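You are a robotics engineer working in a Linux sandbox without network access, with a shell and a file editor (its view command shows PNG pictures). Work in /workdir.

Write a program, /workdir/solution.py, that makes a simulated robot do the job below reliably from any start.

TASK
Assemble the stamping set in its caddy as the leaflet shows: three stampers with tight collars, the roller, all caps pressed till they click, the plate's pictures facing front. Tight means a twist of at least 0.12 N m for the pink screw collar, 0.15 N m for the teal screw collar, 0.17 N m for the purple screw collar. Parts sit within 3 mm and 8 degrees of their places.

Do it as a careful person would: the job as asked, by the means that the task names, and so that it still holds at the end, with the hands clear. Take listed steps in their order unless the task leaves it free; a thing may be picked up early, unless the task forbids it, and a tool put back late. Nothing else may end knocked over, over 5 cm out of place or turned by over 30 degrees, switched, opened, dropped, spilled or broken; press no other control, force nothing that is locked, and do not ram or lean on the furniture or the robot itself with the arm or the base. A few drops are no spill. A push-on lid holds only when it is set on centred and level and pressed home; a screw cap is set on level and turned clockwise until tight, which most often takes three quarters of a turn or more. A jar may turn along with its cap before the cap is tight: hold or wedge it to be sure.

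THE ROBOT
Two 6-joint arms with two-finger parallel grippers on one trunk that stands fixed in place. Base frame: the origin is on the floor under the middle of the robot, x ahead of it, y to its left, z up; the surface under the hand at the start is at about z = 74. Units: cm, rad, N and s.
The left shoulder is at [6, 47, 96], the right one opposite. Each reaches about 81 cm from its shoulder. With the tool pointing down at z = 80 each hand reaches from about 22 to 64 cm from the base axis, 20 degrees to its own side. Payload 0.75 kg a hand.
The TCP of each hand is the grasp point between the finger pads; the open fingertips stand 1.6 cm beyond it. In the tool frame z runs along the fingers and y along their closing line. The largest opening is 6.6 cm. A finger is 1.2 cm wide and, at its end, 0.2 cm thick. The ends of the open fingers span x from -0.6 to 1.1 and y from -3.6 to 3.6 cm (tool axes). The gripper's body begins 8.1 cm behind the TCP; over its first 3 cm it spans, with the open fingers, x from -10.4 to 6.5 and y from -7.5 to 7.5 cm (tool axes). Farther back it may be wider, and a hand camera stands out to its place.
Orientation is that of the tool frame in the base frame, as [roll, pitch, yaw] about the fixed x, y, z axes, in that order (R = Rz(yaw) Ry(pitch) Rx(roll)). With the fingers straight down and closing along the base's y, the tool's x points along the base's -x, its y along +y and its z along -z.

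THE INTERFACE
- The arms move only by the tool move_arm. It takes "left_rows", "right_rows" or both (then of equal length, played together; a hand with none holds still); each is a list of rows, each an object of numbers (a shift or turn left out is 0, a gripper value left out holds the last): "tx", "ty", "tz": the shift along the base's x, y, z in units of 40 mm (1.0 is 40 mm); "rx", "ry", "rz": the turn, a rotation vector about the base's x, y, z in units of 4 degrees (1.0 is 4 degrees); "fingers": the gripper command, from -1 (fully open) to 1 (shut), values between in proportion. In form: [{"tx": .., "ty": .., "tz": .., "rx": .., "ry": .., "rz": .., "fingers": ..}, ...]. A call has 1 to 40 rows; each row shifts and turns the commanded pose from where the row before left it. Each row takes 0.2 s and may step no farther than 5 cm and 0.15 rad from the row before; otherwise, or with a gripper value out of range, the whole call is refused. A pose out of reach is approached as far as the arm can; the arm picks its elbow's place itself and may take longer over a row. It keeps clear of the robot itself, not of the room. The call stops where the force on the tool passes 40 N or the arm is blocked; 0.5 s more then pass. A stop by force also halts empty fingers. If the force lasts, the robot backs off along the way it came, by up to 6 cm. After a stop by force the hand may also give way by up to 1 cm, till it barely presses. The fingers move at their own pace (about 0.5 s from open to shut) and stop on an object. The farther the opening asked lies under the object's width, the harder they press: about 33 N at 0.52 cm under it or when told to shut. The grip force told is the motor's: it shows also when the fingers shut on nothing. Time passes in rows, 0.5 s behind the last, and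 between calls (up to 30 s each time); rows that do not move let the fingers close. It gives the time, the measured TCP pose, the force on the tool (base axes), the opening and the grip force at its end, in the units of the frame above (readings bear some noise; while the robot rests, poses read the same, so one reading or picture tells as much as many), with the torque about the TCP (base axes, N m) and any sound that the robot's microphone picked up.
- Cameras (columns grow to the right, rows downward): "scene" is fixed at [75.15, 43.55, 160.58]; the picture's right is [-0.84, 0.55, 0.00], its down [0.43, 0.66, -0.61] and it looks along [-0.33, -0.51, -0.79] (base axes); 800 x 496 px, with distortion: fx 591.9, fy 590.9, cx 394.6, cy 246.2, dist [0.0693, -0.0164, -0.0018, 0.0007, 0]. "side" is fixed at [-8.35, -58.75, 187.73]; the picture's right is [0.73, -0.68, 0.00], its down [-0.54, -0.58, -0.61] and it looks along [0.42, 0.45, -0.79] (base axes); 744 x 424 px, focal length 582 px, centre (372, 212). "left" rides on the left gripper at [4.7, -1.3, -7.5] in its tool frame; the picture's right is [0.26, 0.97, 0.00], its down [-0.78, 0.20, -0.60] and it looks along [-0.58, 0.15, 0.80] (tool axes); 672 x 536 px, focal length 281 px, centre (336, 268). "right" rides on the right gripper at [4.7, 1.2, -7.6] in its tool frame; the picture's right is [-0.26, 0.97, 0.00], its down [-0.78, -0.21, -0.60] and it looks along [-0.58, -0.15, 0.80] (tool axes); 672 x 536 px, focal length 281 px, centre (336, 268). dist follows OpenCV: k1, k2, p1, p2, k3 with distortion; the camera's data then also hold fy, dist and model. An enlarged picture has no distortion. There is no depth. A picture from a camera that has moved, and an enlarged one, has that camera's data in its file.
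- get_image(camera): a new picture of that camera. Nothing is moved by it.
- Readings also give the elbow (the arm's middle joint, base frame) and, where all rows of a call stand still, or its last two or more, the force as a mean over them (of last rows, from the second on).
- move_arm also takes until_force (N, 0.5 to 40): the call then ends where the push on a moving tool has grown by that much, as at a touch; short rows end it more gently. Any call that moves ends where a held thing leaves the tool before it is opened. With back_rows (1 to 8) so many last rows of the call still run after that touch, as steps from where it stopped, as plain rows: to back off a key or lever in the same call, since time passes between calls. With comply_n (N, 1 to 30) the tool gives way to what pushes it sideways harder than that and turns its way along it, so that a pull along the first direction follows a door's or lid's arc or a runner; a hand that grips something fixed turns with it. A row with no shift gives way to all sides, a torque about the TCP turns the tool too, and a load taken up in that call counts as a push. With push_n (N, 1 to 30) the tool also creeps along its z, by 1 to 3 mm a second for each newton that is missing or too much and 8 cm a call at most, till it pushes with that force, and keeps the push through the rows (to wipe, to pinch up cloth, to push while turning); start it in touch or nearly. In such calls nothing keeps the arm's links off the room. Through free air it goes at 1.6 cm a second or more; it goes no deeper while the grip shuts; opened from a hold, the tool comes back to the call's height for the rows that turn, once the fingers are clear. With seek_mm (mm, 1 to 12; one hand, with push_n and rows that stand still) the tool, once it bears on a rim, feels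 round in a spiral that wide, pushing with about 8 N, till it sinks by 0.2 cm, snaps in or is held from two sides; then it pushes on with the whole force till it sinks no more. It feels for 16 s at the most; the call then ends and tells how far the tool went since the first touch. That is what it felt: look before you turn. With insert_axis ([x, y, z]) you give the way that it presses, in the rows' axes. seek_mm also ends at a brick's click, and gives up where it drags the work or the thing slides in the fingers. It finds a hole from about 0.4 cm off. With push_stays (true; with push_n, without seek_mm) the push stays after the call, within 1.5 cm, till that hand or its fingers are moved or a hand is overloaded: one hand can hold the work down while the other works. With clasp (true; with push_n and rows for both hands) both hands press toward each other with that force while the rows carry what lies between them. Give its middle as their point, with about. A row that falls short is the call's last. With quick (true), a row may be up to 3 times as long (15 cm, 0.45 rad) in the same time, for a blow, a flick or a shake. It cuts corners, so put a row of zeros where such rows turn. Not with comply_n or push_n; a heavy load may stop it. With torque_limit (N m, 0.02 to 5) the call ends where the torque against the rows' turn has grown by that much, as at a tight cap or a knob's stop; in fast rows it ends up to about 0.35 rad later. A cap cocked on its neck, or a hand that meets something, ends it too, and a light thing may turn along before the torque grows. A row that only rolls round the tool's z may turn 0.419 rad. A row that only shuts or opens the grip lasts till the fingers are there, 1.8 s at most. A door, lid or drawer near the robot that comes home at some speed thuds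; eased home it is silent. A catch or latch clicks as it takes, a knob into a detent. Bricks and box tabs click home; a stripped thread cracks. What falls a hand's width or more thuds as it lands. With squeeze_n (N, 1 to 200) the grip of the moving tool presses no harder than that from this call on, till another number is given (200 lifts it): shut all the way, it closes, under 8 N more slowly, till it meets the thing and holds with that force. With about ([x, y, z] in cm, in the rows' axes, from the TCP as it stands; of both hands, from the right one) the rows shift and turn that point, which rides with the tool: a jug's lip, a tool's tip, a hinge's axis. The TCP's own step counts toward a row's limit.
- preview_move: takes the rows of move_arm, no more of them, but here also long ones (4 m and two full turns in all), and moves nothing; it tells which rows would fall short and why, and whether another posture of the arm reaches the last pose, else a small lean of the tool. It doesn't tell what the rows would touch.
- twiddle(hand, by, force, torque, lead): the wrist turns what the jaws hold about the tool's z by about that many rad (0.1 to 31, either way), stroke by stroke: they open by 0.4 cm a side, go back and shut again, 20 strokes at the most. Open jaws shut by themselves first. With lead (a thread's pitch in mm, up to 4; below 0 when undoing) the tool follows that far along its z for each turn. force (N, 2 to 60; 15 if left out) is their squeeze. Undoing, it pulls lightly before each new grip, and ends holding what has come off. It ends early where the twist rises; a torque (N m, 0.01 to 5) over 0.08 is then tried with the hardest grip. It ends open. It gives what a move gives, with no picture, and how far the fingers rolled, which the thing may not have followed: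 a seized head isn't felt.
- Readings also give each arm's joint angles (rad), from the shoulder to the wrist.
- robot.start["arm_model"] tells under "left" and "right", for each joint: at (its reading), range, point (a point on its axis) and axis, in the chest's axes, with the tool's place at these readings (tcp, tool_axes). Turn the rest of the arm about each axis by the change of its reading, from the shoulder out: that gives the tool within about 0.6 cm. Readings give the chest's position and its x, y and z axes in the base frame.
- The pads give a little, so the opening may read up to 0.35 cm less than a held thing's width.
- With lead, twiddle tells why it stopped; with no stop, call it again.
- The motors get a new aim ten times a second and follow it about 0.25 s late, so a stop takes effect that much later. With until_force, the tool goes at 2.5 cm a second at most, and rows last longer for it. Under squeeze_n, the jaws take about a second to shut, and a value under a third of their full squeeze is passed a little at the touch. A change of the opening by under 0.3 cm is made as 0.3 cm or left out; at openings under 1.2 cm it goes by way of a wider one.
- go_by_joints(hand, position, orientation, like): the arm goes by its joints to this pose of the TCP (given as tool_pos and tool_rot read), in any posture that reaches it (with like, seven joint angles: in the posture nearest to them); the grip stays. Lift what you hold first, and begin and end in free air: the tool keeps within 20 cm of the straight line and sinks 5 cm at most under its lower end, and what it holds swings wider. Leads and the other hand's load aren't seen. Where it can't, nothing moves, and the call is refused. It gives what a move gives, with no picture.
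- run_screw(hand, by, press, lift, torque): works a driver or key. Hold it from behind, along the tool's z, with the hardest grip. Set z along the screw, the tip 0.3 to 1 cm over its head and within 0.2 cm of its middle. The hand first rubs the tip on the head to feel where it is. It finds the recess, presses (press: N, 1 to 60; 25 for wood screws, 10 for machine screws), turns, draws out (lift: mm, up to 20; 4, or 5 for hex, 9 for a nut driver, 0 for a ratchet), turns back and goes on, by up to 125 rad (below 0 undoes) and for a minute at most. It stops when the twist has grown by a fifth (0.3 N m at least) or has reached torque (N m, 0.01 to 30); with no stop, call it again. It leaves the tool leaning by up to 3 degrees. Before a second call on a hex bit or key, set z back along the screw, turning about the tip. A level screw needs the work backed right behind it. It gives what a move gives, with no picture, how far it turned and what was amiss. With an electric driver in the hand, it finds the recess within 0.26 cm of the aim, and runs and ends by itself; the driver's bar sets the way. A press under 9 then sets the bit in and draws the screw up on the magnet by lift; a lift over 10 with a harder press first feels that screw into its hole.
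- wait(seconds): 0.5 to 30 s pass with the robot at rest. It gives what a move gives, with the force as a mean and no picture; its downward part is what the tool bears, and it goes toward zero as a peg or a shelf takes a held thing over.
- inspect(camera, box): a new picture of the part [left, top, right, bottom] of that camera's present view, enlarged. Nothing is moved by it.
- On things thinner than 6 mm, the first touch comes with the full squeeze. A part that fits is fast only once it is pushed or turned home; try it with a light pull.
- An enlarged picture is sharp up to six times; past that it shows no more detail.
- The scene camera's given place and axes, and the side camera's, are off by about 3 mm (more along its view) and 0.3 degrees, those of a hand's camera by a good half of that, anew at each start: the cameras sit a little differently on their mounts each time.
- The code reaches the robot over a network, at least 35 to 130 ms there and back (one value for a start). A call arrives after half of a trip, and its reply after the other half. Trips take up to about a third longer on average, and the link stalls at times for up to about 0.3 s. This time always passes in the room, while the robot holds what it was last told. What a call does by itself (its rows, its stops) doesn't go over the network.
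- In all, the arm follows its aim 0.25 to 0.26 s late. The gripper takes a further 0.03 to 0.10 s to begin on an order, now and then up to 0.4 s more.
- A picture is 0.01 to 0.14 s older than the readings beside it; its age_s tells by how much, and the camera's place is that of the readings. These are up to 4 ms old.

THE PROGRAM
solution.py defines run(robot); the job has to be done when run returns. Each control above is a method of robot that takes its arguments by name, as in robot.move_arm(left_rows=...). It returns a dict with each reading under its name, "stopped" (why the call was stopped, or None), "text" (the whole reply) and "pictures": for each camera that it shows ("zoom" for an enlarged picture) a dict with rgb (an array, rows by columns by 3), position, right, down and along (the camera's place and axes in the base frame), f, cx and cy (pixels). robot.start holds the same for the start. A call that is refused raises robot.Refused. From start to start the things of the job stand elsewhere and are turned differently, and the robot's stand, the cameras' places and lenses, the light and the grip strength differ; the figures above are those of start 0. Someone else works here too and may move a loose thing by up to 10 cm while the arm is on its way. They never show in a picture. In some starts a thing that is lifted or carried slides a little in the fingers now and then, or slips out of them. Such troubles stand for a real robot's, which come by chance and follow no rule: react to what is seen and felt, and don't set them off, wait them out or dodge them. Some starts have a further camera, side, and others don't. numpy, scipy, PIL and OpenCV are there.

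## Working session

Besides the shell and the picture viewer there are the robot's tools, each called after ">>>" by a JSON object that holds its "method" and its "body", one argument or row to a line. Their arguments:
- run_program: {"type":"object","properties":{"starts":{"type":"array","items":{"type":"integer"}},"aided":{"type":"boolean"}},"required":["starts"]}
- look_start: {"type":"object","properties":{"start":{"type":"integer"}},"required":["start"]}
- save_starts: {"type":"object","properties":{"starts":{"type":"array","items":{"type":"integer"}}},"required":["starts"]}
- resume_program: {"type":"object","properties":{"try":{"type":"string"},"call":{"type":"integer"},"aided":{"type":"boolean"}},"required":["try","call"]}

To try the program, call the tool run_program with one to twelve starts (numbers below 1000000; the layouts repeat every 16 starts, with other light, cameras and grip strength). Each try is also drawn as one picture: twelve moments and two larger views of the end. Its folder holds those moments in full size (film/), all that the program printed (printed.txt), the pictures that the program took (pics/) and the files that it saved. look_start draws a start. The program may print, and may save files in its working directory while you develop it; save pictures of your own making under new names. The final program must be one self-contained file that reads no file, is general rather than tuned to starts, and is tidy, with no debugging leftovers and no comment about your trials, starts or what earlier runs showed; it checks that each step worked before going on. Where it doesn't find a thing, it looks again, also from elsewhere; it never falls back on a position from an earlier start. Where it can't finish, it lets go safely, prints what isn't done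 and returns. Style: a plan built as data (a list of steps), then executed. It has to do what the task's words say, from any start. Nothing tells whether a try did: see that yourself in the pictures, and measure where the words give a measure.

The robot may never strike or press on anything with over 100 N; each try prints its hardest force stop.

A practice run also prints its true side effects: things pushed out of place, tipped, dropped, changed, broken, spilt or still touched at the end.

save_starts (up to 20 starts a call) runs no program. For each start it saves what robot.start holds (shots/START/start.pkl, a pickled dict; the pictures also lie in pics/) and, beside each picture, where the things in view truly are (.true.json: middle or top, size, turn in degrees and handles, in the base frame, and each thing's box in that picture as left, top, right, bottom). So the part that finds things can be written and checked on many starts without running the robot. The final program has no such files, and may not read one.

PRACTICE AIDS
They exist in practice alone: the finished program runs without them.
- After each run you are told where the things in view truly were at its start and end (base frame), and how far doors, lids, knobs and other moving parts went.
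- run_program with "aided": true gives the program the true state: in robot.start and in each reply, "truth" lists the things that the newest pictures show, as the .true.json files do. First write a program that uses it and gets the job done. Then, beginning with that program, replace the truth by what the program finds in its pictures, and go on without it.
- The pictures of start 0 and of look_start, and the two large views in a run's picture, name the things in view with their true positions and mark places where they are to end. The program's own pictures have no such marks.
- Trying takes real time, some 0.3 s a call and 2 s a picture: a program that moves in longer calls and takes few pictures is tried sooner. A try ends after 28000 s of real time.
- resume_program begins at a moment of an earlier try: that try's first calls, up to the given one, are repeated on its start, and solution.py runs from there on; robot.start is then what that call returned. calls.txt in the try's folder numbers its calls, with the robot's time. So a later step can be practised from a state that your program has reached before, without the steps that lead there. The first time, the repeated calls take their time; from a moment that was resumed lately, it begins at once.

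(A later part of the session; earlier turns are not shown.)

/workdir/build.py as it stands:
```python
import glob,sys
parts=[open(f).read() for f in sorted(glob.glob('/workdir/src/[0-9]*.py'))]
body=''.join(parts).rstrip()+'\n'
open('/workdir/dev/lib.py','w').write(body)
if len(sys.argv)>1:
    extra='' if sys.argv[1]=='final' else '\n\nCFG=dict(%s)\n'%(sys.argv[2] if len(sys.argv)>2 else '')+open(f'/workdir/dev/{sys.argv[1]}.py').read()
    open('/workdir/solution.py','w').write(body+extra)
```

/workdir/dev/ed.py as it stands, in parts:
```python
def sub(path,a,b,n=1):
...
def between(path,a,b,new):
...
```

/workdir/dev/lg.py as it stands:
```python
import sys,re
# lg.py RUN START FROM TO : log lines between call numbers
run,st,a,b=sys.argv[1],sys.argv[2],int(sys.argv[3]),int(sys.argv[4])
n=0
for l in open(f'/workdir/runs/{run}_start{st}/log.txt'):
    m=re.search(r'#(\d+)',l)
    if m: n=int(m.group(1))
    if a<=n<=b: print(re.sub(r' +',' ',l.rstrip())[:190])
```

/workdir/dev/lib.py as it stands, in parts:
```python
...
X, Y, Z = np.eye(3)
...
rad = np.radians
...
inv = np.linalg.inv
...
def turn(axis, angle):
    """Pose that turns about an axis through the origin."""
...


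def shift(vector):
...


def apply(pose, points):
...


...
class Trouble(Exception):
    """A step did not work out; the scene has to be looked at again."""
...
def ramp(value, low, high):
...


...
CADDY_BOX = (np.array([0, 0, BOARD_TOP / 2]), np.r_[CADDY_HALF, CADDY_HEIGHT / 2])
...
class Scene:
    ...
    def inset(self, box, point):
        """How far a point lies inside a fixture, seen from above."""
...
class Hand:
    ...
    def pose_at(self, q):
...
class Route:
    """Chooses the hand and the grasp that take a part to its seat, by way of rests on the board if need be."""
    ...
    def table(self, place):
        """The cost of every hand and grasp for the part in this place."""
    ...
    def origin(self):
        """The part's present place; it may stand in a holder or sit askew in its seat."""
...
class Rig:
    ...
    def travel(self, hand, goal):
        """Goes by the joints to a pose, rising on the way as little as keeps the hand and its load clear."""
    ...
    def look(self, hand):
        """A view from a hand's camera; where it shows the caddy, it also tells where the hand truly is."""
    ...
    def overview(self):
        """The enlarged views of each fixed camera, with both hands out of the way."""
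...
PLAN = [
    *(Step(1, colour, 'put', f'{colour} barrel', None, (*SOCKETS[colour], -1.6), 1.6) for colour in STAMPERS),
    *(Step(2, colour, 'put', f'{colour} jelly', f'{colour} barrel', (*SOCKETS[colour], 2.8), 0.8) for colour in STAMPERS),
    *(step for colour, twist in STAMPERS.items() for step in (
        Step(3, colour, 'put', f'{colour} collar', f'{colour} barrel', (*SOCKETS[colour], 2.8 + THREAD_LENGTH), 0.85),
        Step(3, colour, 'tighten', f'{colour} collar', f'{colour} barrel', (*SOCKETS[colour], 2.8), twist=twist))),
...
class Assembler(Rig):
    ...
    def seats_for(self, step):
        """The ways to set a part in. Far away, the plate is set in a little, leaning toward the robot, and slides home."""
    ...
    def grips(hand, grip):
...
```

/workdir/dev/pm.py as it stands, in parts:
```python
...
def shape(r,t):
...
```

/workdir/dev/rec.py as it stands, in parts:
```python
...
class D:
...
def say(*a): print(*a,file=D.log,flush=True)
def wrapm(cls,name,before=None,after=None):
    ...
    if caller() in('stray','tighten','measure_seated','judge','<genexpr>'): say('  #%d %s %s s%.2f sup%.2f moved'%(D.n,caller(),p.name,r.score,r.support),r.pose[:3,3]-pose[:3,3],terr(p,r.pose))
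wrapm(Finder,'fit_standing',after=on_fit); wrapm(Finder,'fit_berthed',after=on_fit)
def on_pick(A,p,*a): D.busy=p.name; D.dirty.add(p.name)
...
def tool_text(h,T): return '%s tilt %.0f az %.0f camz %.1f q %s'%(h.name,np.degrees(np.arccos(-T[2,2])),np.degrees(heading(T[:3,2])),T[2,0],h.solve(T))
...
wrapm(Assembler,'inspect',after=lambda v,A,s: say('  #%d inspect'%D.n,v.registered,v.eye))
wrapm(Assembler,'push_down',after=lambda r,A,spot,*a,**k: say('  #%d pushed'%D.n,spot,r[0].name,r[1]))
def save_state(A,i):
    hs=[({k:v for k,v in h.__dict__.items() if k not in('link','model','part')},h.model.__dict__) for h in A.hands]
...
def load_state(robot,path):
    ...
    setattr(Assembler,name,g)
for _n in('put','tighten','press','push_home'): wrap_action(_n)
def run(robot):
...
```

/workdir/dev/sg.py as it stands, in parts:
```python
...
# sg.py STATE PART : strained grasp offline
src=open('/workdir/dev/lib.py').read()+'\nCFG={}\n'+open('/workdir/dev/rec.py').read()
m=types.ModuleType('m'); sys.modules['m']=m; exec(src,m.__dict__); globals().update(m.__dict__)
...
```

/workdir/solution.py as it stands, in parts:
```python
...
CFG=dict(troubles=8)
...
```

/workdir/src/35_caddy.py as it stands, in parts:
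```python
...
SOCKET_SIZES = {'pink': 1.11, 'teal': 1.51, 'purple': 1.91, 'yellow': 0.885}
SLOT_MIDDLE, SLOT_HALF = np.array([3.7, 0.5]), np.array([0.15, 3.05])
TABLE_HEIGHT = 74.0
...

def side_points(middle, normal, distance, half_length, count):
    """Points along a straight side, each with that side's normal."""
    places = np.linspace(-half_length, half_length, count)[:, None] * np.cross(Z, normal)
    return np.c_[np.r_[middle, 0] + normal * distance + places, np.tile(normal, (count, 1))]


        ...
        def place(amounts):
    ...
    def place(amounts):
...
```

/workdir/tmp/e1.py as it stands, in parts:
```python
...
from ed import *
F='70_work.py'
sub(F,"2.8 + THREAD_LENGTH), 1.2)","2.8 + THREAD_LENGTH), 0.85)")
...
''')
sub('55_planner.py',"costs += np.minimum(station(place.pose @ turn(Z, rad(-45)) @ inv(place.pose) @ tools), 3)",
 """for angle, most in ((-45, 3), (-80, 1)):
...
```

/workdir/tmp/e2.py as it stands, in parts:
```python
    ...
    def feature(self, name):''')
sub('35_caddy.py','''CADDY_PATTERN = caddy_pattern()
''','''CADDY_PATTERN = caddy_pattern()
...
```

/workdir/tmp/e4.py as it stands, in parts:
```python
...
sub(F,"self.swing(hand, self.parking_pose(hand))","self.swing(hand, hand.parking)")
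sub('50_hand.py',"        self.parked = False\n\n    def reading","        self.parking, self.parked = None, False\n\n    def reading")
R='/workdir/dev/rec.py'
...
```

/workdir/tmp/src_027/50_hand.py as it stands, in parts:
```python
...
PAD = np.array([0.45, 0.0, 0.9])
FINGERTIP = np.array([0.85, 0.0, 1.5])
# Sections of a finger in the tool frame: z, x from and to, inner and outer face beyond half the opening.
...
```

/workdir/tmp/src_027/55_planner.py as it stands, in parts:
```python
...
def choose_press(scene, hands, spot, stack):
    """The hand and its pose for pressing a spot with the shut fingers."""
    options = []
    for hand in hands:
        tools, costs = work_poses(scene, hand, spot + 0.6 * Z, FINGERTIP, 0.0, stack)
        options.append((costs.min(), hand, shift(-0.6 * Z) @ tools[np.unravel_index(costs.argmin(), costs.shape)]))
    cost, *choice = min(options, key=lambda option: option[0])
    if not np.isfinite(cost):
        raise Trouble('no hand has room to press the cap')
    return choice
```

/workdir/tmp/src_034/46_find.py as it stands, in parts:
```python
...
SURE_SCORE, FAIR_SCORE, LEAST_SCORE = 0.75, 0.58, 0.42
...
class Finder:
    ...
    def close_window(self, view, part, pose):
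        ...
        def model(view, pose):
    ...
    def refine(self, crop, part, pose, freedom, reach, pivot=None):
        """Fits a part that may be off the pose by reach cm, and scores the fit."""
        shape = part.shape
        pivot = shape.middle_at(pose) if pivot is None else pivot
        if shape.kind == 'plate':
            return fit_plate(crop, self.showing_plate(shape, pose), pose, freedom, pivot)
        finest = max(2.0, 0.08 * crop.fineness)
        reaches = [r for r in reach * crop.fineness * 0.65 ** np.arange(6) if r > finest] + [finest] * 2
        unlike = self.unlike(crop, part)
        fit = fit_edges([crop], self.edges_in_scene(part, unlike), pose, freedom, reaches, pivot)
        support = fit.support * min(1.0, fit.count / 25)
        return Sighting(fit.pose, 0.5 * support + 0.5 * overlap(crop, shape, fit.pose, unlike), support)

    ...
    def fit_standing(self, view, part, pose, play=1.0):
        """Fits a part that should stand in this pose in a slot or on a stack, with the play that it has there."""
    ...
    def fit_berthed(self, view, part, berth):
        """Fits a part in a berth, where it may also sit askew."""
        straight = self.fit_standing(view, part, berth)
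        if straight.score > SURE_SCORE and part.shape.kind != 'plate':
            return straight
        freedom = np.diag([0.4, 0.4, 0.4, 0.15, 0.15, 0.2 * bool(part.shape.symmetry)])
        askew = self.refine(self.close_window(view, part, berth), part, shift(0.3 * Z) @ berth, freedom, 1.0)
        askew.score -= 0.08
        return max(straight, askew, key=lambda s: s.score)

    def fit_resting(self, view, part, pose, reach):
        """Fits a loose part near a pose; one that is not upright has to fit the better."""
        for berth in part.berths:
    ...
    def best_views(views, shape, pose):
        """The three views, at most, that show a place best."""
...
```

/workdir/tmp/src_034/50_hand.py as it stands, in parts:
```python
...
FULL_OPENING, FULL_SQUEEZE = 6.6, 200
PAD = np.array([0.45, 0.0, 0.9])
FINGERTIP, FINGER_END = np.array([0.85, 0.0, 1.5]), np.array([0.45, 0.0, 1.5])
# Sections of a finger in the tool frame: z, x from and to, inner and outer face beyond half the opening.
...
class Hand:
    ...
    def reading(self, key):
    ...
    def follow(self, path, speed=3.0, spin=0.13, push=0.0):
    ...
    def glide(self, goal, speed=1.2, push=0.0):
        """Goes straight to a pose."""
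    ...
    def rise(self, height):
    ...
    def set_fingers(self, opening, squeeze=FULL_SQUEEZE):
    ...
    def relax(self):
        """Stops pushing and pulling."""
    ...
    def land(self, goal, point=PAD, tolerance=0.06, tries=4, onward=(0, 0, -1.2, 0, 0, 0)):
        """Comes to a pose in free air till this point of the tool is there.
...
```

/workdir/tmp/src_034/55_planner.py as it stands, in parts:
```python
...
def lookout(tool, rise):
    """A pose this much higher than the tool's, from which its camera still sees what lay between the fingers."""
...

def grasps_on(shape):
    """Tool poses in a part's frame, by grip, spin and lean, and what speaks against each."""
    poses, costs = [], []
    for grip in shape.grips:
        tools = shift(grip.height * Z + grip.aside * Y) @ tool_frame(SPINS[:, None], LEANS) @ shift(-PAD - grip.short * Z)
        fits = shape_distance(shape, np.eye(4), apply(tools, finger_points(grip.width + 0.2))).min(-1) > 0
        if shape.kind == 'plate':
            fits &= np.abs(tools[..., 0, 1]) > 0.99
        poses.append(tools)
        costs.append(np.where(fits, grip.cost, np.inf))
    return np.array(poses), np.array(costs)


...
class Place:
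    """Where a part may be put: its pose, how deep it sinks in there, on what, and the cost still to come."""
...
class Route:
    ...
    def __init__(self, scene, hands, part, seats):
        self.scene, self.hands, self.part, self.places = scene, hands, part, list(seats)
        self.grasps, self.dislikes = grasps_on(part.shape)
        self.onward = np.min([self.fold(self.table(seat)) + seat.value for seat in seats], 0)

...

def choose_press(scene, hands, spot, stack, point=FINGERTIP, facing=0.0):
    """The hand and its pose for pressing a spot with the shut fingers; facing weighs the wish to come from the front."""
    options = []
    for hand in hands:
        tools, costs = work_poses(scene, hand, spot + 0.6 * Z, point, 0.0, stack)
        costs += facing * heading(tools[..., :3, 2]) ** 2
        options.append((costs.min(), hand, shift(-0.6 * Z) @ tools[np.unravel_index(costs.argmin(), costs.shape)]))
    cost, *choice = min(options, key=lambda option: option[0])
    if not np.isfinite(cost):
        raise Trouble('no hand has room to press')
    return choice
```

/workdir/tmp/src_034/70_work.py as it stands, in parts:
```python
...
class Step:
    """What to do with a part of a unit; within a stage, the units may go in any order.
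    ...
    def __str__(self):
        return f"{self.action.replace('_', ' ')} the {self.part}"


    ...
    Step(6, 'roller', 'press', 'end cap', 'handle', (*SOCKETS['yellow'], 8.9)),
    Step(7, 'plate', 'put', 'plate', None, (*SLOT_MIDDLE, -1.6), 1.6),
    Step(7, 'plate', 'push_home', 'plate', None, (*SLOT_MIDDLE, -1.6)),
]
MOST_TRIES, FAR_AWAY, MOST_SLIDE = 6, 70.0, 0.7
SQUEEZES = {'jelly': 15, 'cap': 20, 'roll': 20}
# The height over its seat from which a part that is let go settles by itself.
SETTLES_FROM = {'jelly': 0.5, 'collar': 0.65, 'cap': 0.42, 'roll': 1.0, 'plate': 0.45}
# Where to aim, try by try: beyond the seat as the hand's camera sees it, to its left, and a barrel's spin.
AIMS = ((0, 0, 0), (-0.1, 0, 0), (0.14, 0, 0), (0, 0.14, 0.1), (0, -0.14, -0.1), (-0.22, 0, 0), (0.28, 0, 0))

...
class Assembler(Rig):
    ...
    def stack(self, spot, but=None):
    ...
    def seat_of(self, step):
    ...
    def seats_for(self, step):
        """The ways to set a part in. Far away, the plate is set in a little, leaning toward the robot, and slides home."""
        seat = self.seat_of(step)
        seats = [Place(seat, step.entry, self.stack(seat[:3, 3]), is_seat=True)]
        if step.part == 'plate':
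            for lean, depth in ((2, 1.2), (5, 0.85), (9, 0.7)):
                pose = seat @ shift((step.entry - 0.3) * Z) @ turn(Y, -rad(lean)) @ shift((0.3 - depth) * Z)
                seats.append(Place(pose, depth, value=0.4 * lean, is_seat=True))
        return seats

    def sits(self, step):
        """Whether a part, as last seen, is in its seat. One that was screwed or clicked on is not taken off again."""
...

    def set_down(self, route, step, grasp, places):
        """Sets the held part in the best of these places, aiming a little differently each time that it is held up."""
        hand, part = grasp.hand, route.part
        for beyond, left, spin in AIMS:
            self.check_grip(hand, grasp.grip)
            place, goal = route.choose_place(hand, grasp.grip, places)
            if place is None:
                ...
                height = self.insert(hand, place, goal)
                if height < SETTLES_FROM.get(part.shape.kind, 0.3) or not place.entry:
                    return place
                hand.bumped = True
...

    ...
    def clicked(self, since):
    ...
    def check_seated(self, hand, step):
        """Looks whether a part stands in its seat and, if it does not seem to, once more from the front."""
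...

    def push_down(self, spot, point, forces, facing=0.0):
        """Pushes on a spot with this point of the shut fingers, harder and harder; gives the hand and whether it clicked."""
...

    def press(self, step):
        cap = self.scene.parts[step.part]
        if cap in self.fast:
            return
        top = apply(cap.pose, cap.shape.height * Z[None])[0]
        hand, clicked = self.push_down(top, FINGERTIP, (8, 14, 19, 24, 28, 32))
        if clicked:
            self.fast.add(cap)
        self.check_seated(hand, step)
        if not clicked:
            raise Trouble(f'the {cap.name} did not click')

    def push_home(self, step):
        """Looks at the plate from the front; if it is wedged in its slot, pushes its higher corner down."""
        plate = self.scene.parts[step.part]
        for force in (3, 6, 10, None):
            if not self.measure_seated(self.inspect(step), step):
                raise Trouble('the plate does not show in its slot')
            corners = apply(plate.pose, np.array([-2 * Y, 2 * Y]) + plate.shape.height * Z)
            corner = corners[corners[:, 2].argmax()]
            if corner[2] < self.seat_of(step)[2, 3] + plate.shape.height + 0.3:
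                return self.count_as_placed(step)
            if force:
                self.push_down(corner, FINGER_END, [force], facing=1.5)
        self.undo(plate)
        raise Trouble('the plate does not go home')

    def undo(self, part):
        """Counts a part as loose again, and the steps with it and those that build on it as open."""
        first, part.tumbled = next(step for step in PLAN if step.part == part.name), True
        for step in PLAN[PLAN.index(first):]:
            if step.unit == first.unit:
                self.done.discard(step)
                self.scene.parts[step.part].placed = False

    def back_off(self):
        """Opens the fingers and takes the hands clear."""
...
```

View /workdir/tmp/a.png

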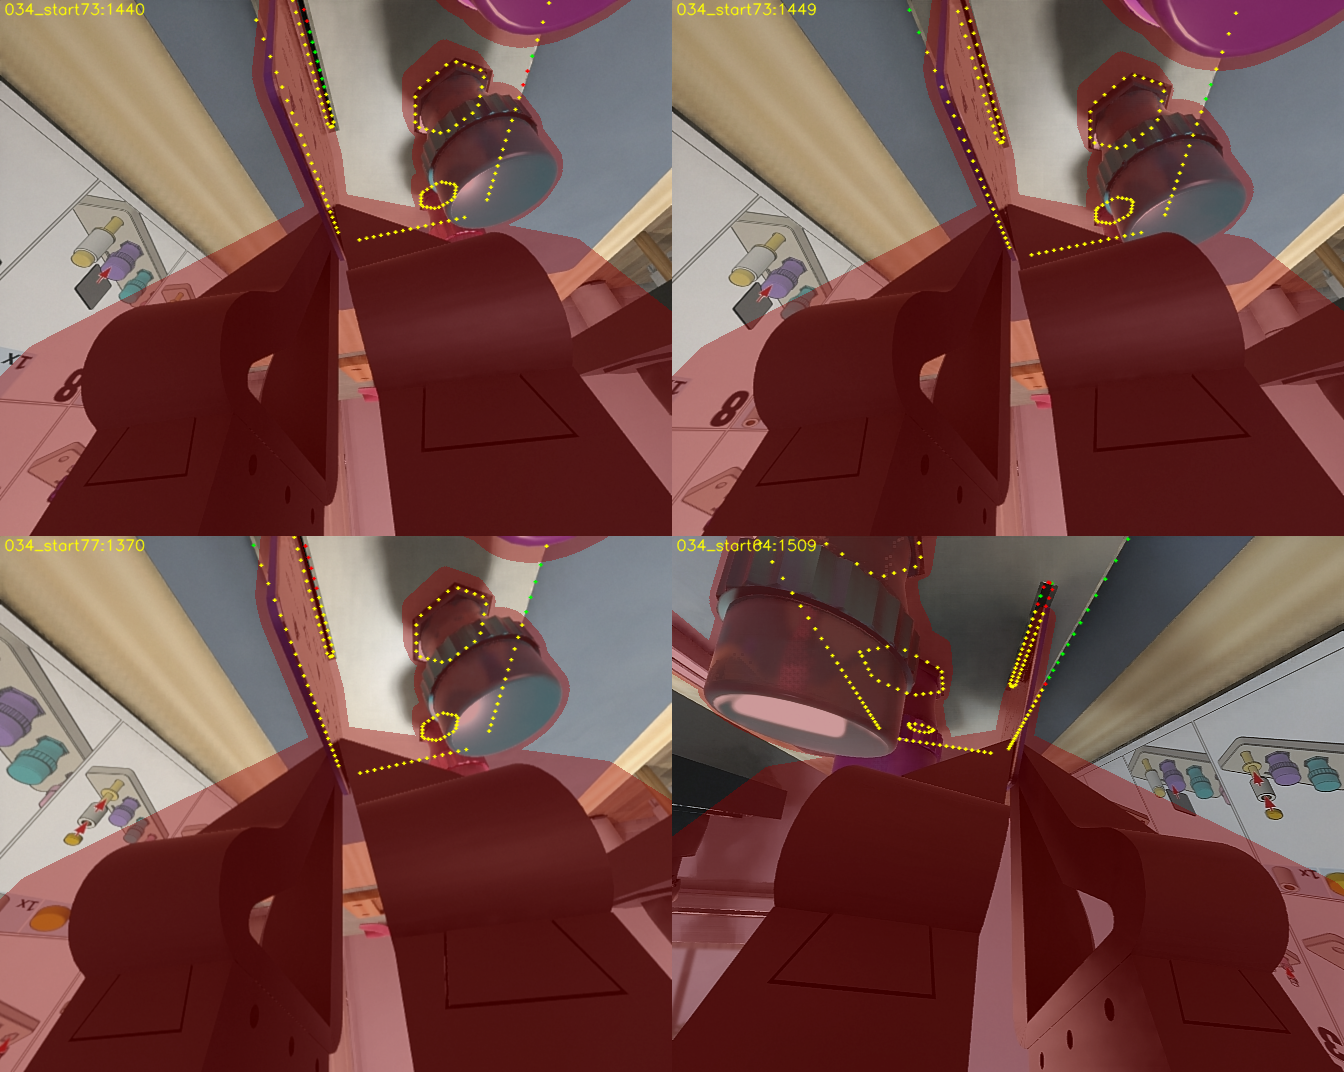

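```bash
cd /workdir/dev; python - <<'E'
from ed import *
sub('55_planner.py','''def grasps_on(shape):
    """Tool poses in a part's frame, by grip, spin and lean, and what speaks against each."""''','''def grasps_on(shape, mount):
    """Tool poses in a part's frame, by grip, spin and lean, and what speaks against each.

    The plate is held flat between the pads, best so that the camera on this mount sees all of its lower edge.
    """''')
sub('55_planner.py','''        if shape.kind == 'plate':
            fits &= np.abs(tools[..., 0, 1]) > 0.99
        poses.append(tools)
        costs.append(np.where(fits, grip.cost, np.inf))
''','''        cost = grip.cost
        if shape.kind == 'plate':
            fits &= np.abs(tools[..., 0, 1]) > 0.99
            corners = apply(inv(tools @ mount), np.array([-3 * Y, 3 * Y]))
            cost = cost + 3 * ramp(np.arctan2(-corners[..., 1], corners[..., 2]).max(-1), rad(37), rad(46))
        poses.append(tools)
        costs.append(np.where(fits, cost, np.inf))
''')
sub('55_planner.py',"grasps_on(part.shape)","grasps_on(part.shape, hands[0].model.mount)")
sub('46_find.py','''        straight = self.fit_standing(view, part, berth)
        if straight.score > SURE_SCORE and part.shape.kind != 'plate':
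            return straight
        freedom = np.diag([0.4, 0.4, 0.4, 0.15, 0.15, 0.2 * bool(part.shape.symmetry)])
        askew = self.refine(self.close_window(view, part, berth), part, shift(0.3 * Z) @ berth, freedom, 1.0)
        askew.score -= 0.08
        return max(straight, askew, key=lambda s: s.score)
''','''        straight = self.fit_standing(view, part, berth)
        if straight.score > SURE_SCORE and part.shape.kind != 'plate':
            return straight
        freedom = np.diag([0.4, 0.4, 0.4, 0.15, 0.15, 0.2 * bool(part.shape.symmetry)])
        others = [(0.08, self.refine(self.close_window(view, part, berth), part, shift(0.3 * Z) @ berth, freedom, 1.0))]
        if part.shape.kind == 'plate' and self.scene.inset(CADDY_BOX, berth[:3, 3]) > 0:
            others += [(0.02, self.fit_standing(view, part, leaning_in_slot(berth, side * lean, depth)))
                       for side in (-1, 1) for lean, depth in ((7, 1.1), (15, 0.8), (26, 0.6), (38, 0.55))]
        return max([straight] + [replace(s, score=s.score - doubt) for doubt, s in others], key=lambda s: s.score)
''')
sub('35_caddy.py',"SLOT_MIDDLE, SLOT_HALF = np.array([3.7, 0.5]), np.array([0.15, 3.05])","SLOT_MIDDLE, SLOT_HALF, SLOT_DEPTH = np.array([3.7, 0.5]), np.array([0.15, 3.05]), 1.6")
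sub('35_caddy.py','''def side_points(''','''def leaning_in_slot(seat, lean, depth):
    """The plate's pose when it is only this deep in its slot and leans toward the robot by so many degrees."""
    return seat @ shift((SLOT_DEPTH - 0.3) * Z) @ turn(Y, -rad(lean)) @ shift((0.3 - depth) * Z)


def side_points(''')
sub('70_work.py','''            for lean, depth in ((2, 1.2), (5, 0.85), (9, 0.7)):
                pose = seat @ shift((step.entry - 0.3) * Z) @ turn(Y, -rad(lean)) @ shift((0.3 - depth) * Z)
                seats.append(Place(pose, depth, value=0.4 * lean, is_seat=True))
''','''            seats += [Place(leaning_in_slot(seat, lean, depth), depth, value=0.4 * lean, is_seat=True)
                      for lean, depth in ((2, 1.2), (5, 0.85), (9, 0.7))]
''')
sub('70_work.py','''    Step(7, 'plate', 'put', 'plate', None, (*SLOT_MIDDLE, -1.6), 1.6),
    Step(7, 'plate', 'push_home', 'plate', None, (*SLOT_MIDDLE, -1.6)),
''','''    Step(7, 'plate', 'put', 'plate', None, (*SLOT_MIDDLE, -SLOT_DEPTH), SLOT_DEPTH),
    Step(7, 'plate', 'check', 'plate', None, (*SLOT_MIDDLE, -SLOT_DEPTH)),
''')
sub('70_work.py','''        return f"{self.action.replace('_', ' ')} the {self.part}"''',"""        return f'{self.action} the {self.part}'""")
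sub('70_work.py',"'roll': 1.0, 'plate': 0.45}","'roll': 1.0, 'plate': 0.45}\n# The plate is guided home between fingers this far apart, once it is this deep in its slot.\nGUIDING_GAP, GUIDED_FROM = 0.6, 0.25")
sub('70_work.py','''                if height < SETTLES_FROM.get(part.shape.kind, 0.3) or not place.entry:
''','''                if place.is_seat and part.shape.kind == 'plate' and place.entry - height > GUIDED_FROM:
                    self.guide_home(hand, step)
                    return place
                if height < SETTLES_FROM.get(part.shape.kind, 0.3) or not place.entry:
''')
sub('70_work.py','''    def set_down(self,''','''    def guide_home(self, hand, step):
        """Lets the plate slide down its slot between the barely opened fingers, which stand it upright."""
        hand.relax()
        hand.set_fingers(GUIDING_GAP)
        seat, start = self.seat_of(step), hand.pose
        across = apply(inv(seat) @ start, PAD[None])[0, 0]
        for sway in (0.15, -0.1, 0.0):
            hand.glide(shift((sway - across) * seat[:3, 0]) @ start, 0.2)

    def set_down(self,''')
between('70_work.py','    def push_down(self','    def undo(self','''    def press(self, step):
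        """Pushes on a cap with the shut fingers, harder and harder, till it clicks."""
        cap = self.scene.parts[step.part]
        if cap in self.fast:
            return
        top, heard = apply(cap.pose, cap.shape.height * Z[None])[0], len(self.link.sounds)
        hand, tool = choose_press(self.scene, self.hands, top, self.stack(top))
        self.travel(hand, lookout(tool, 4.0))
        hand.set_fingers(0.0)
        self.look(hand)
        hand.land(shift(0.6 * Z) @ tool, FINGERTIP, tolerance=0.1, tries=3)
        self.caddy_touched = True
        hand.glide(shift(-0.15 * Z) @ tool, 0.3)
        for force in PRESSING_FORCES:
            if not self.clicked(heard):
                hand.follow([hand.intent], 0.5, push=force)
        hand.follow([hand.intent], 0.8)
        hand.rise(2.5)
        hand.set_fingers(FULL_OPENING)
        if self.clicked(heard):
            self.fast.add(cap)
        self.check_seated(hand, step)
        if cap not in self.fast:
            raise Trouble(f'the {cap.name} did not click')

    def check(self, step):
        """Measures a part in its seat with the fixed cameras, the hands out of the way."""
        part = self.scene.parts[step.part]
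        views = self.finder.best_views(sum(self.overview(), []), part.shape, self.seat_of(step))
        sighting = max((self.finder.fit_berthed(view, part, self.seat_of(step)) for view in views), key=lambda s: s.score)
        part.pose = sighting.pose
        if sighting.score < LEAST_SCORE or not self.sits(step):
            self.undo(part)
            raise Trouble(f'the {part.name} does not sit right')

''')
sub('70_work.py',"SQUEEZES = {'jelly': 15, 'cap': 20, 'roll': 20}","SQUEEZES = {'jelly': 15, 'cap': 20, 'roll': 20}\nPRESSING_FORCES = (8, 14, 19, 24, 28, 32)")
sub('55_planner.py','def choose_press(scene, hands, spot, stack, point=FINGERTIP, facing=0.0):','def choose_press(scene, hands, spot, stack, facing=0.0):')
sub('55_planner.py','spot + 0.6 * Z, point, 0.0, stack)','spot + 0.6 * Z, FINGERTIP, 0.0, stack)')
sub('50_hand.py',"FINGERTIP, FINGER_END = np.array([0.85, 0.0, 1.5]), np.array([0.45, 0.0, 1.5])","FINGERTIP = np.array([0.85, 0.0, 1.5])")
sub('/workdir/dev/rec.py',"wrapm(Assembler,'push_down',after=lambda r,A,spot,*a,**k: say('  #%d pushed'%D.n,spot,r[0].name,r[1]))\n","wrapm(Assembler,'guide_home',after=lambda r,A,h,s: say('  #%d guided w%.2f pad'%(D.n,h.opening),apply(inv(A.seat_of(s))@h.pose,PAD[None])[0],'F',h.reading('contact_force')))\n")
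sub('/workdir/dev/rec.py',"'press','push_home')","'press','check')")
sub('/workdir/dev/rec.py',"wrapm(Finder,'fit_standing',after=on_fit); wrapm","wrapm(Finder,'fit_standing',after=on_fit); wrapm")
E
grep -n "FINGER_END\|push_down\|push_home" ../src/*.py; cd ..; python build.py rec "troubles=3,state='/workdir/runs/034_start75/state22_1723.pkl'"
```

```text
(no output)
```

>>> {"method": "resume_program", "body": {
  "try": "034_start75",
  "call": 1723,
  "aided": true
}}

```text
start 75: the program ran to its end; ended at 2623 s after 74 calls; force stops 0; side effects: none; picture: runs/035_start75/film.png
truly, at the start (base frame, cm): pink stamper barrel middle [67.7, 21.7, 75.2], turned 94.0 degrees; small jelly head middle [41.4, 15.2, 76.0], turned -146.0 degrees; teal stamper barrel middle [68.3, 15.7, 75.6], turned -89.0 degrees; medium jelly head middle [38.6, 26.6, 76.0], turned 89.0 degrees; purple stamper barrel middle [46.9, 26.7, 77.4], turned 105.0 degrees; large jelly head middle [51.9, 18.9, 76.0], turned -11.0 degrees; roller handle middle [36.4, -19.6, 80.6], turned -10.0 degrees; refill roll middle [51.7, -29.2, 77.2], turned -90.0 degrees; winter picture plate middle [37.4, -11.5, 77.8], turned -90.0 degrees; pink screw collar middle [59.0, -21.0, 75.6], turned -90.0 degrees; pink dust cap middle [37.3, -29.5, 75.8], turned -90.0 degrees; teal screw collar middle [44.5, -29.5, 75.6], turned -90.0 degrees; teal dust cap middle [37.3, 1.0, 75.8], turned -90.0 degrees; purple screw collar middle [46.1, -21.1, 75.6], turned -3.0 degrees; purple dust cap middle [37.7, 10.0, 75.8], turned -90.0 degrees; yellow end cap middle [51.7, -21.2, 75.4], turned -90.0 degrees
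truly, at the end (base frame, cm): pink stamper barrel middle [51.5, 8.4, 78.2], turned 89.0 degrees; small jelly head middle [51.5, 8.3, 81.2], turned 108.0 degrees; teal stamper barrel middle [51.5, 1.9, 78.2], turned -91.0 degrees; medium jelly head middle [51.5, 1.9, 81.2], turned -45.0 degrees; purple stamper barrel middle [51.5, -5.2, 78.2], turned 28.0 degrees; large jelly head middle [51.6, -5.2, 81.2], turned -67.0 degrees; roller handle middle [51.5, -12.2, 81.0], turned -117.0 degrees; refill roll middle [51.6, -12.2, 83.5], turned 158.0 degrees; winter picture plate middle [57.2, -1.5, 78.6], turned -90.0 degrees; pink screw collar middle [51.5, 8.4, 80.8], turned -104.0 degrees; pink dust cap middle [51.5, 8.4, 82.1], turned -172.0 degrees; teal screw collar middle [51.5, 1.9, 80.8], turned -119.0 degrees; teal dust cap middle [51.5, 1.9, 82.1], turned -113.0 degrees; purple screw collar middle [51.5, -5.2, 80.8], turned 89.0 degrees; purple dust cap middle [51.5, -5.2, 82.1], turned -116.0 degrees; yellow end cap middle [51.5, -12.2, 86.6], turned -58.0 degrees
done 24 of 24 calls 1797 real 64 []
```

```bash
cd /workdir; python dev/lg.py 035 75 1723 1900 | grep -v genexpr| cut -c1-200;  python build.py rec "troubles=3,state='/workdir/runs/034_start70/state22_1771.pkl'"
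```

```text
STEP 22 put plate #1723 t2538
 grasp right tilt 30 az 91 camz -0.5 q [ 0.61 0.46 1.94 0.88 0.58 -1.62] h5.0 rise 2.6 4 0.1s
 #1729 look right: not registered
 #1729 locate s0.95 [ 37.77 -11.4 77.82] err [0.18 0.19 0.02] tilt 5/5
 grasp right tilt 30 az 98 camz -0.5 q [ 0.6 0.49 1.87 0.84 0.67 -1.55] h5.0 rise 2.6 4 0.1s
 #1733 look right: not registered
 #1733 locate s0.95 [ 37.68 -11.47 77.91] err [0.1 0.12 0.11] tilt 6/5
 #1739 look right: not registered
 #1739 held s0.98 sup0.98 w0.12 foot [ 1.07 -0.02 6.13] err [0.1 0.03 0.09] tilt 5/6
 #1741 look right: not registered
 #1741 held s0.98 sup0.98 w0.12 foot [1. 0.01 6.13] err [0.11 0.02 0.17] tilt 6/6
 place seat right tilt 30 az 81 camz -0.5 q [ 0.58 1.12 0.58 0.48 1.09 -1.15]
 #1746 held s0.77 sup0.77 w0.12 foot [ 0.84 -0.02 6.15] err [ 0.04 -0.11 0.2 ] tilt 5/5
 #1755 look right: not registered
 #1755 held s0.80 sup0.80 w0.12 foot [ 0.88 -0.02 6.14] err [ 0.05 -0.03 0.19] tilt 6/5
 #1755 insert from [-0.01 -0.04 1.35] [-0.3 -0.5 0.1] true [-0.09 0.01 1.16]
 #1757 INS plate seat -0.48 F [8. 4. 0.] | -13 d-6,2 | -38 d6,-4
 #1762 guided w0.64 pad [ 0.11 -1.9 6.3 ] F [-17.2 -9.9 1.2]
 => truth [57.2, -1.5, 78.6] tilt 2 yaw -90.0 off seat [-0. 0.01 -0. ]
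STEP 23 check plate #1765 t2609
 => truth [57.2, -1.5, 78.6] tilt 2 yaw -90.0 off seat [-0. 0.01 -0. ]
 #1797 survey 0s caddy [53.59 -2.09 77.2 ] leaflet [69.55 -8.67]
```

>>> {"method": "resume_program", "body": {
  "try": "034_start70",
  "call": 1771,
  "aided": true
}}

```text
start 70: the program ran to its end; ended at 2865 s after 114 calls; force stops 3, the hardest at 40 N; side effects: none; picture: runs/036_start70/film.png
truly, at the start (base frame, cm): pink stamper barrel middle [65.0, 12.3, 76.6], turned 11.0 degrees; small jelly head middle [40.4, 18.3, 76.0], turned 147.0 degrees; teal stamper barrel middle [68.5, 22.0, 75.6], turned 79.0 degrees; medium jelly head middle [42.4, 29.2, 76.0], turned -47.0 degrees; purple stamper barrel middle [51.7, 25.2, 77.4], turned -99.0 degrees; large jelly head middle [49.9, 18.3, 76.0], turned -124.0 degrees; roller handle middle [70.5, -31.9, 75.9], turned -110.0 degrees; refill roll middle [51.7, -29.2, 77.2], turned -90.0 degrees; winter picture plate middle [37.4, -11.5, 77.8], turned -90.0 degrees; pink screw collar middle [59.0, -21.0, 75.6], turned -90.0 degrees; pink dust cap middle [37.3, -29.5, 75.8], turned -90.0 degrees; teal screw collar middle [44.5, -29.5, 75.6], turned -90.0 degrees; teal dust cap middle [37.3, 1.0, 75.8], turned -90.0 degrees; purple screw collar middle [45.1, -19.3, 75.6], turned 13.0 degrees; purple dust cap middle [37.3, 8.8, 75.8], turned -160.0 degrees; yellow end cap middle [51.7, -21.2, 75.4], turned -90.0 degrees
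truly, at the end (base frame, cm): pink stamper barrel middle [51.6, 8.4, 78.2], turned -33.0 degrees; small jelly head middle [51.6, 8.4, 81.2], turned 65.0 degrees; teal stamper barrel middle [51.6, 2.0, 78.2], turned 28.0 degrees; purple stamper barrel middle [51.5, -5.2, 78.2], turned -30.0 degrees; large jelly head middle [51.5, -5.2, 81.2], turned -103.0 degrees; roller handle middle [51.4, -12.2, 81.0], turned -67.0 degrees; refill roll middle [51.5, -12.2, 83.5], turned 121.0 degrees; winter picture plate middle [57.1, -1.8, 79.1], turned -90.0 degrees; pink screw collar middle [51.6, 8.4, 80.8], turned -59.0 degrees; pink dust cap middle [51.6, 8.4, 82.1], turned 4.0 degrees; teal screw collar middle [51.6, 2.0, 80.8], turned -12.0 degrees; teal dust cap middle [51.6, 2.0, 82.1], turned -55.0 degrees; purple screw collar middle [51.5, -5.2, 80.8], turned 106.0 degrees; purple dust cap middle [51.5, -5.2, 82.1], turned 133.0 degrees; yellow end cap middle [51.4, -12.2, 86.6], turned 104.0 degrees
done 24 of 24 calls 1885 real 112 []
```

```bash
cd /workdir; python dev/lg.py 036 70 1723 1900 | grep -v genexpr| cut -c1-200;  python build.py rec "troubles=3,state='/workdir/runs/034_start64/state22_1473.pkl'"
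```

```text
STEP 22 put plate #1771 t2693
 grasp right tilt 30 az 95 camz -0.5 q [ 0.6 0.46 1.93 0.9 0.61 -1.56] h5.0 rise 2.6 4 0.1s
 #1777 look right: not registered
 #1777 locate s0.94 [ 37.72 -10.83 77.87] err [0.24 0.22 0.07] tilt 5/5
 grasp right tilt 30 az 99 camz -0.5 q [ 0.59 0.49 1.87 0.86 0.68 -1.51] h5.0 rise 2.6 4 0.1s
 #1783 look right: not registered
 #1783 locate s0.95 [ 37.7 -10.92 77.9 ] err [0.22 0.13 0.1 ] tilt 5/5
 #1791 look right: not registered
 #1791 held s0.88 sup0.88 w0.11 foot [1.23 0.03 6.14] err [0.18 0.05 0.1 ] tilt 4/5
 #1793 look right: not registered
 #1793 held s0.97 sup0.97 w0.11 foot [1.04 0.05 6.15] err [0.19 0.04 0.18] tilt 5/5
 place seat right tilt 29 az 81 camz -0.5 q [ 0.58 1.12 0.56 0.48 1.11 -1.09]
 restate True right [-1. -5. -4. -1. 0. -2.] -> [ -1. 11. -18. 1. 6. -3.]
 #1798 held s0.70 sup0.70 w0.11 foot [ 0.94 -0.01 6.17] err [0.08 0.03 0.16] tilt 5/5
 land 4 [-0.21 -0.02 -0.49] trim [ 1. 3. 12. -1. -7. -4.]
 #1807 look right: not registered
 #1807 held s0.82 sup0.82 w0.11 foot [ 1.03 -0. 6.16] err [ 0.08 -0.05 0.13] tilt 5/5
 land 4 [0.16 0.02 0.05] trim [ -0. -4. 22. 6. -10. -11.]
 #1816 held s0.73 sup0.73 w0.11 foot [ 1. -0. 6.17] err [0.15 0.04 0.06] tilt 5/5
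 land 4 [-0.13 -0.25 -0.5 ] trim [ 2. -5. 16. 2. -8. -5.]
 #1825 look right: not registered
 #1825 held s0.82 sup0.82 w0.11 foot [ 1.03 -0.02 6.17] err [ 0.07 -0.04 0.13] tilt 5/4
 land 4 [ 0.38 -0.01 0.76] trim [ 2. 1. 26. 7. -13. -7.]
 #1834 held s0.68 sup0.68 w0.11 foot [ 0.92 -0.01 6.14] err [0.12 0.01 0.2 ] tilt 5/5
 land 4 [-0.03 0.17 0.11] trim [-0. -2. 15. -0. -5. -3.]
 #1843 look right: not registered
 #1843 held s0.75 sup0.75 w0.11 foot [ 0.92 -0.01 6.12] err [0.13 0.08 0.26] tilt 5/5
 #1843 insert from [-0.04 0.17 1.43] [-0.1 -0.3 -0. ] true [-0.19 0.1 1.16]
 #1845 INS plate seat 0.47 F [12. 6. 9.] | 19 d0,16 | 57 d21,3
 #1850 guided w0.63 pad [ 0.1 -1.68 6.48] F [-14.8 -10.3 -0.5]
 => truth [57.1, -1.8, 79.1] tilt 11 yaw -90.0 off seat [-0.1 -0.3 0.5]
STEP 23 check plate #1853 t2851
 => truth [57.1, -1.8, 79.1] tilt 11 yaw -90.0 off seat [-0.1 -0.3 0.5]
 #1885 survey 0s caddy [53.48 -1.55 77.2 ] leaflet [71.43 -2.31]
```

>>> {"method": "resume_program", "body": {
  "try": "034_start64",
  "call": 1473,
  "aided": true
}}

```text
start 64: the program ran to its end; ended at 2303 s after 113 calls; force stops 0; side effects: none; picture: runs/037_start64/film.png
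truly, at the start (base frame, cm): pink stamper barrel middle [60.6, 13.7, 77.4], turned 76.0 degrees; small jelly head middle [37.6, 31.9, 74.9], turned 161.0 degrees; teal stamper barrel middle [65.4, 3.9, 76.6], turned -69.0 degrees; medium jelly head middle [35.2, 5.4, 76.0], turned -17.0 degrees; purple stamper barrel middle [36.9, 21.2, 77.4], turned 19.0 degrees; large jelly head middle [44.8, 18.8, 76.0], turned -59.0 degrees; roller handle middle [64.6, -21.8, 79.8], turned 109.0 degrees; refill roll middle [51.7, -29.2, 77.2], turned -90.0 degrees; winter picture plate middle [37.4, -11.5, 77.8], turned -90.0 degrees; pink screw collar middle [59.0, -21.0, 75.6], turned -90.0 degrees; pink dust cap middle [37.3, -29.5, 75.8], turned -90.0 degrees; teal screw collar middle [44.5, -29.5, 75.6], turned -90.0 degrees; teal dust cap middle [37.0, -1.5, 75.8], turned -145.0 degrees; purple screw collar middle [44.5, -21.2, 75.6], turned -90.0 degrees; purple dust cap middle [36.3, 11.6, 75.8], turned -37.0 degrees; yellow end cap middle [51.7, -21.2, 75.4], turned -90.0 degrees
truly, at the end (base frame, cm): pink stamper barrel middle [51.6, 8.4, 78.2], turned -34.0 degrees; teal stamper barrel middle [51.6, 1.9, 78.2], turned -31.0 degrees; purple stamper barrel middle [51.6, -5.2, 78.2], turned 89.0 degrees; roller handle middle [51.5, -12.3, 81.0], turned 102.0 degrees; refill roll middle [51.6, -12.3, 83.5], turned -11.0 degrees; winter picture plate middle [57.2, -1.5, 78.6], turned -90.0 degrees; pink screw collar middle [51.6, 8.4, 80.8], turned -91.0 degrees; pink dust cap middle [51.6, 8.4, 82.1], turned -142.0 degrees; teal screw collar middle [51.6, 1.9, 80.8], turned -5.0 degrees; teal dust cap middle [51.6, 1.9, 82.1], turned -66.0 degrees; purple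 screw collar middle [51.6, -5.2, 80.8], turned 18.0 degrees; purple dust cap middle [51.6, -5.2, 82.1], turned -107.0 degrees; yellow end cap middle [51.5, -12.3, 86.6], turned 149.0 degrees
done 24 of 24 calls 1586 real 89 []
```

```bash
cd /workdir; python dev/lg.py 037 64 1423 1900 | grep -v genexpr| cut -c1-200
```

```text
STEP 22 put plate #1473 t2169
 grasp left tilt 45 az -92 camz -0.7 q [-0.92 0.88 1.24 -0.97 0.56 1.35] h5.0 rise 2.6 4 0.1s
 #1483 look left: not registered
 #1483 locate s0.92 [ 37.31 -11.4 77.85] err [0.06 0.09 0.05] tilt 5/5
 grasp left tilt 45 az -94 camz -0.7 q [-0.91 0.89 1.21 -0.96 0.6 1.31] h5.0 rise 2.6 4 0.1s
 #1487 look left: not registered
 #1487 locate s0.92 [ 37.35 -11.35 77.87] err [0.1 0.14 0.07] tilt 4/5
 #1493 look left: not registered
 #1493 held s0.69 sup0.69 w0.11 foot [2.54 0.01 6. ] err [ 0.13 0.07 -0.01] tilt 4/6
 #1495 look left: not registered
 #1495 held s0.94 sup0.94 w0.11 foot [ 2.38 -0.01 6.04] err [-0.02 0.1 0.09] tilt 5/5
 place seat left tilt 43 az -84 camz -0.7 q [-0.58 1.11 0.69 -0.74 0.91 1.35]
 #1500 held s0.97 sup0.97 w0.11 foot [2.3 0.02 6.06] err [0.05 0.03 0.16] tilt 5/5
 #1505 look left: not registered
 #1505 held s0.99 sup0.99 w0.11 foot [2.28 0.03 6.07] err [0.05 0.07 0.17] tilt 5/5
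 #1505 insert from [-0.03 -0.04 1.33] [-0.2 -0.1 -0.1] true [-0.09 -0.1 1.16]
 #1506 INS plate seat 0.93 F [-2. 2. 6.] | 63 d30,-11
 #1509 held s0.95 sup0.95 w0.11 foot [2.34 0.05 6.05] err [-0.05 -0.13 0.23] tilt 5/5
 place seat left tilt 43 az -84 camz -0.7 q [-0.58 1.12 0.68 -0.71 0.92 1.33]
 #1514 look left: not registered
 #1514 held s0.96 sup0.96 w0.11 foot [2.37 0.05 6.05] err [ 0.04 -0.07 0.36] tilt 5/5
 #1519 look left: not registered
 #1519 held s0.96 sup0.96 w0.11 foot [2.42 0.04 6.05] err [-0.05 -0.11 0.36] tilt 5/5
 #1519 insert from [-0.02 -0. 1.31] [0.1 0.1 0. ] true [0.03 0.1 0.96]
 #1520 INS plate seat 0.68 F [-7. 6. 4.] | 38 d0,2
 #1523 held s0.97 sup0.97 w0.11 foot [2.45 0.04 6.07] err [ 0.11 -0.08 0.26] tilt 5/5
 place seat left tilt 43 az -84 camz -0.7 q [-0.58 1.11 0.69 -0.73 0.91 1.34]
 #1528 held s0.97 sup0.97 w0.11 foot [2.42 0.04 6.08] err [ 0.06 -0.09 0.21] tilt 5/5
 #1537 held s0.97 sup0.97 w0.11 foot [2.45 0.04 6.09] err [ 0.08 -0.08 0.22] tilt 5/5
 #1544 look left: not registered
 #1544 held s0.97 sup0.97 w0.11 foot [2.47 0.04 6.09] err [-0.01 -0.05 0.22] tilt 5/5
 #1544 insert from [-0.01 0.01 1.28] [ 0.3 -0.2 0.1] true [-0.01 0.04 1.06]
 #1546 INS plate seat -0.18 F [-0. -0. 3.] | 15 d3,2 | -8 d-3,11
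 #1551 guided w0.63 pad [-0.05 1.88 6.05] F [-10.5 7.3 2.3]
 => truth [57.2, -1.5, 78.6] tilt 0 yaw -90.0 off seat [ 0. -0. -0.]
STEP 23 check plate #1554 t2290
 => truth [57.2, -1.5, 78.6] tilt 0 yaw -90.0 off seat [ 0. -0. -0.]
 #1586 survey 0s caddy [53.26 -1.99 77.2 ] leaflet [70.48 -7.57]
```

```bash
cd /workdir/dev; cat > st.py <<'E'
import sys,importlib.util,types,pickle,time,numpy as np
src=open('/workdir/dev/lib.py').read()+'\nCFG={}\n'+open('/workdir/dev/rec.py').read()
m=types.ModuleType('m'); sys.modules['m']=m; exec(src,m.__dict__); globals().update({k:v for k,v in m.__dict__.items() if k!='__name__'})
class R:
    start=dict(left_width=6.6,right_width=6.6)
D.log=sys.stdout
def state(st):
    A=load_state(R(),'/workdir/runs/'+st+'.pkl')
    for h in A.hands: h.parked=True
    return A
E
cat > po.py <<'E'
from st import *
for st in sys.argv[1:]:
    A=state(st); p=A.scene.parts['plate']; step=PLAN[22]; seat=A.seat_of(step); print(st,seat[:3,3])
    r=Route(A.scene,A.hands,p,A.seats_for(step)); take=r.table(r.origin())+r.dislikes
    for lean,depth in((0,1.6),(0,.8),(2,1.2),(5,.85),(9,.7),(13,.62),(17,.55)):
        P=Place(leaning_in_slot(seat,lean,depth),depth,is_seat=True); T=r.table(P)
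        for h in(0,1):
            tot=(T+take)[h]
            for k in np.argsort(tot.ravel())[:2]:
                i=np.unravel_index(k,tot.shape)
                if np.isfinite(tot[i]): print(lean,depth,'tot %.1f take %.1f'%(tot[i],take[h][i]),'aside',p.shape.grips[i[0]].aside,tool_text(A.hands[h],P.pose@r.grasps[i]))
E
python po.py 034_start70/state22_1771
```

```text
034_start70/state22_1771 [57.18 -1.05 75.6 ]
0 0.8 tot 9.1 take 2.0 aside -0.8 right tilt 45 az 90 camz -0.7 q [ 0.51  1.13  0.66  0.87  1.02 -1.33]
0 0.8 tot 10.0 take 1.3 aside -0.8 right tilt 45 az 90 camz 0.7 q [0.5  1.12 0.71 0.89 1.   1.78]
2 1.2 tot 7.5 take 1.2 aside -0.8 right tilt 38 az 87 camz -0.6 q [ 0.54  1.15  0.58  0.69  1.06 -1.2 ]
2 1.2 tot 9.6 take 0.9 aside -0.8 right tilt 38 az 87 camz 0.6 q [0.53 1.13 0.64 0.7  1.03 1.91]
5 0.85 tot 5.8 take 1.3 aside -2.0 right tilt 30 az 81 camz -0.5 q [ 0.57  1.09  0.64  0.52  1.06 -1.12]
5 0.85 tot 8.7 take 1.3 aside -2.0 right tilt 30 az 81 camz 0.5 q [0.56 1.07 0.7  0.53 1.03 1.99]
9 0.7 tot 8.4 take 1.5 aside 2.0 left tilt 46 az -81 camz -0.7 q [-0.57  1.13  0.67 -0.75  0.96  1.46]
9 0.7 tot 9.9 take 1.4 aside 2.0 left tilt 38 az -78 camz -0.6 q [-0.61  1.19  0.5  -0.54  1.06  1.25]
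9 0.7 tot 10.5 take 4.4 aside 2.0 right tilt 38 az 79 camz -0.6 q [ 0.61  1.1   0.67  0.64  0.9  -1.21]
9 0.7 tot 11.2 take 0.8 aside -0.8 right tilt 24 az 69 camz 0.4 q [0.63 1.1  0.59 0.33 1.08 2.14]
13 0.62 tot 9.5 take 1.8 aside 0.8 left tilt 46 az -77 camz -0.7 q [-0.6   1.11  0.73 -0.76  0.86  1.51]
13 0.62 tot 10.6 take 1.0 aside 0.8 left tilt 46 az -77 camz 0.7 q [-0.59  1.1   0.76 -0.78  0.85 -1.6 ]
13 0.62 tot 8.9 take 2.1 aside 0.8 right tilt 26 az 62 camz -0.4 q [ 0.68  1.12  0.55  0.27  1.03 -0.95]
13 0.62 tot 10.2 take 0.8 aside 0.8 right tilt 26 az 62 camz 0.4 q [0.67 1.08 0.64 0.28 0.99 2.17]
17 0.55 tot 10.1 take 0.7 aside 0.8 right tilt 23 az 43 camz 0.2 q [0.72 1.1  0.59 0.08 1.04 2.29]
17 0.55 tot 11.0 take 4.3 aside 2.0 right tilt 28 az 55 camz -0.4 q [ 0.71  1.08  0.63  0.21  0.93 -0.92]
```

```bash
cd /workdir; grep -n "READ_JOINTS" src/*.py; cat >> dev/rec.py <<'E'
if CFG.get('joints'):
    wrapm(Hand,'send',after=lambda r,h,aims,*a,**k: say('      #%d %2d rows aim'%(D.n,len(aims)),(h.aim*1e3).round()[:3],'q-aim',((h.q-h.aim)*1e3).round(),'q-int',((h.q-h.intent)*1e3).round(),'read-q',((h.reading('joint angles')[[0,1,3,4,5,6]]-h.q)*1e3).round()[1:3],'side',h.side.round()[:3],'err',(h.pose-h.pose_at(h.intent))[:3,3]))
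E
python build.py rec "troubles=3,joints=1,state='/workdir/runs/034_start70/state22_1771.pkl'"
```

```text
src/20_arm.py:8:READ_JOINTS = [0, 1, 3, 4, 5, 6]
```

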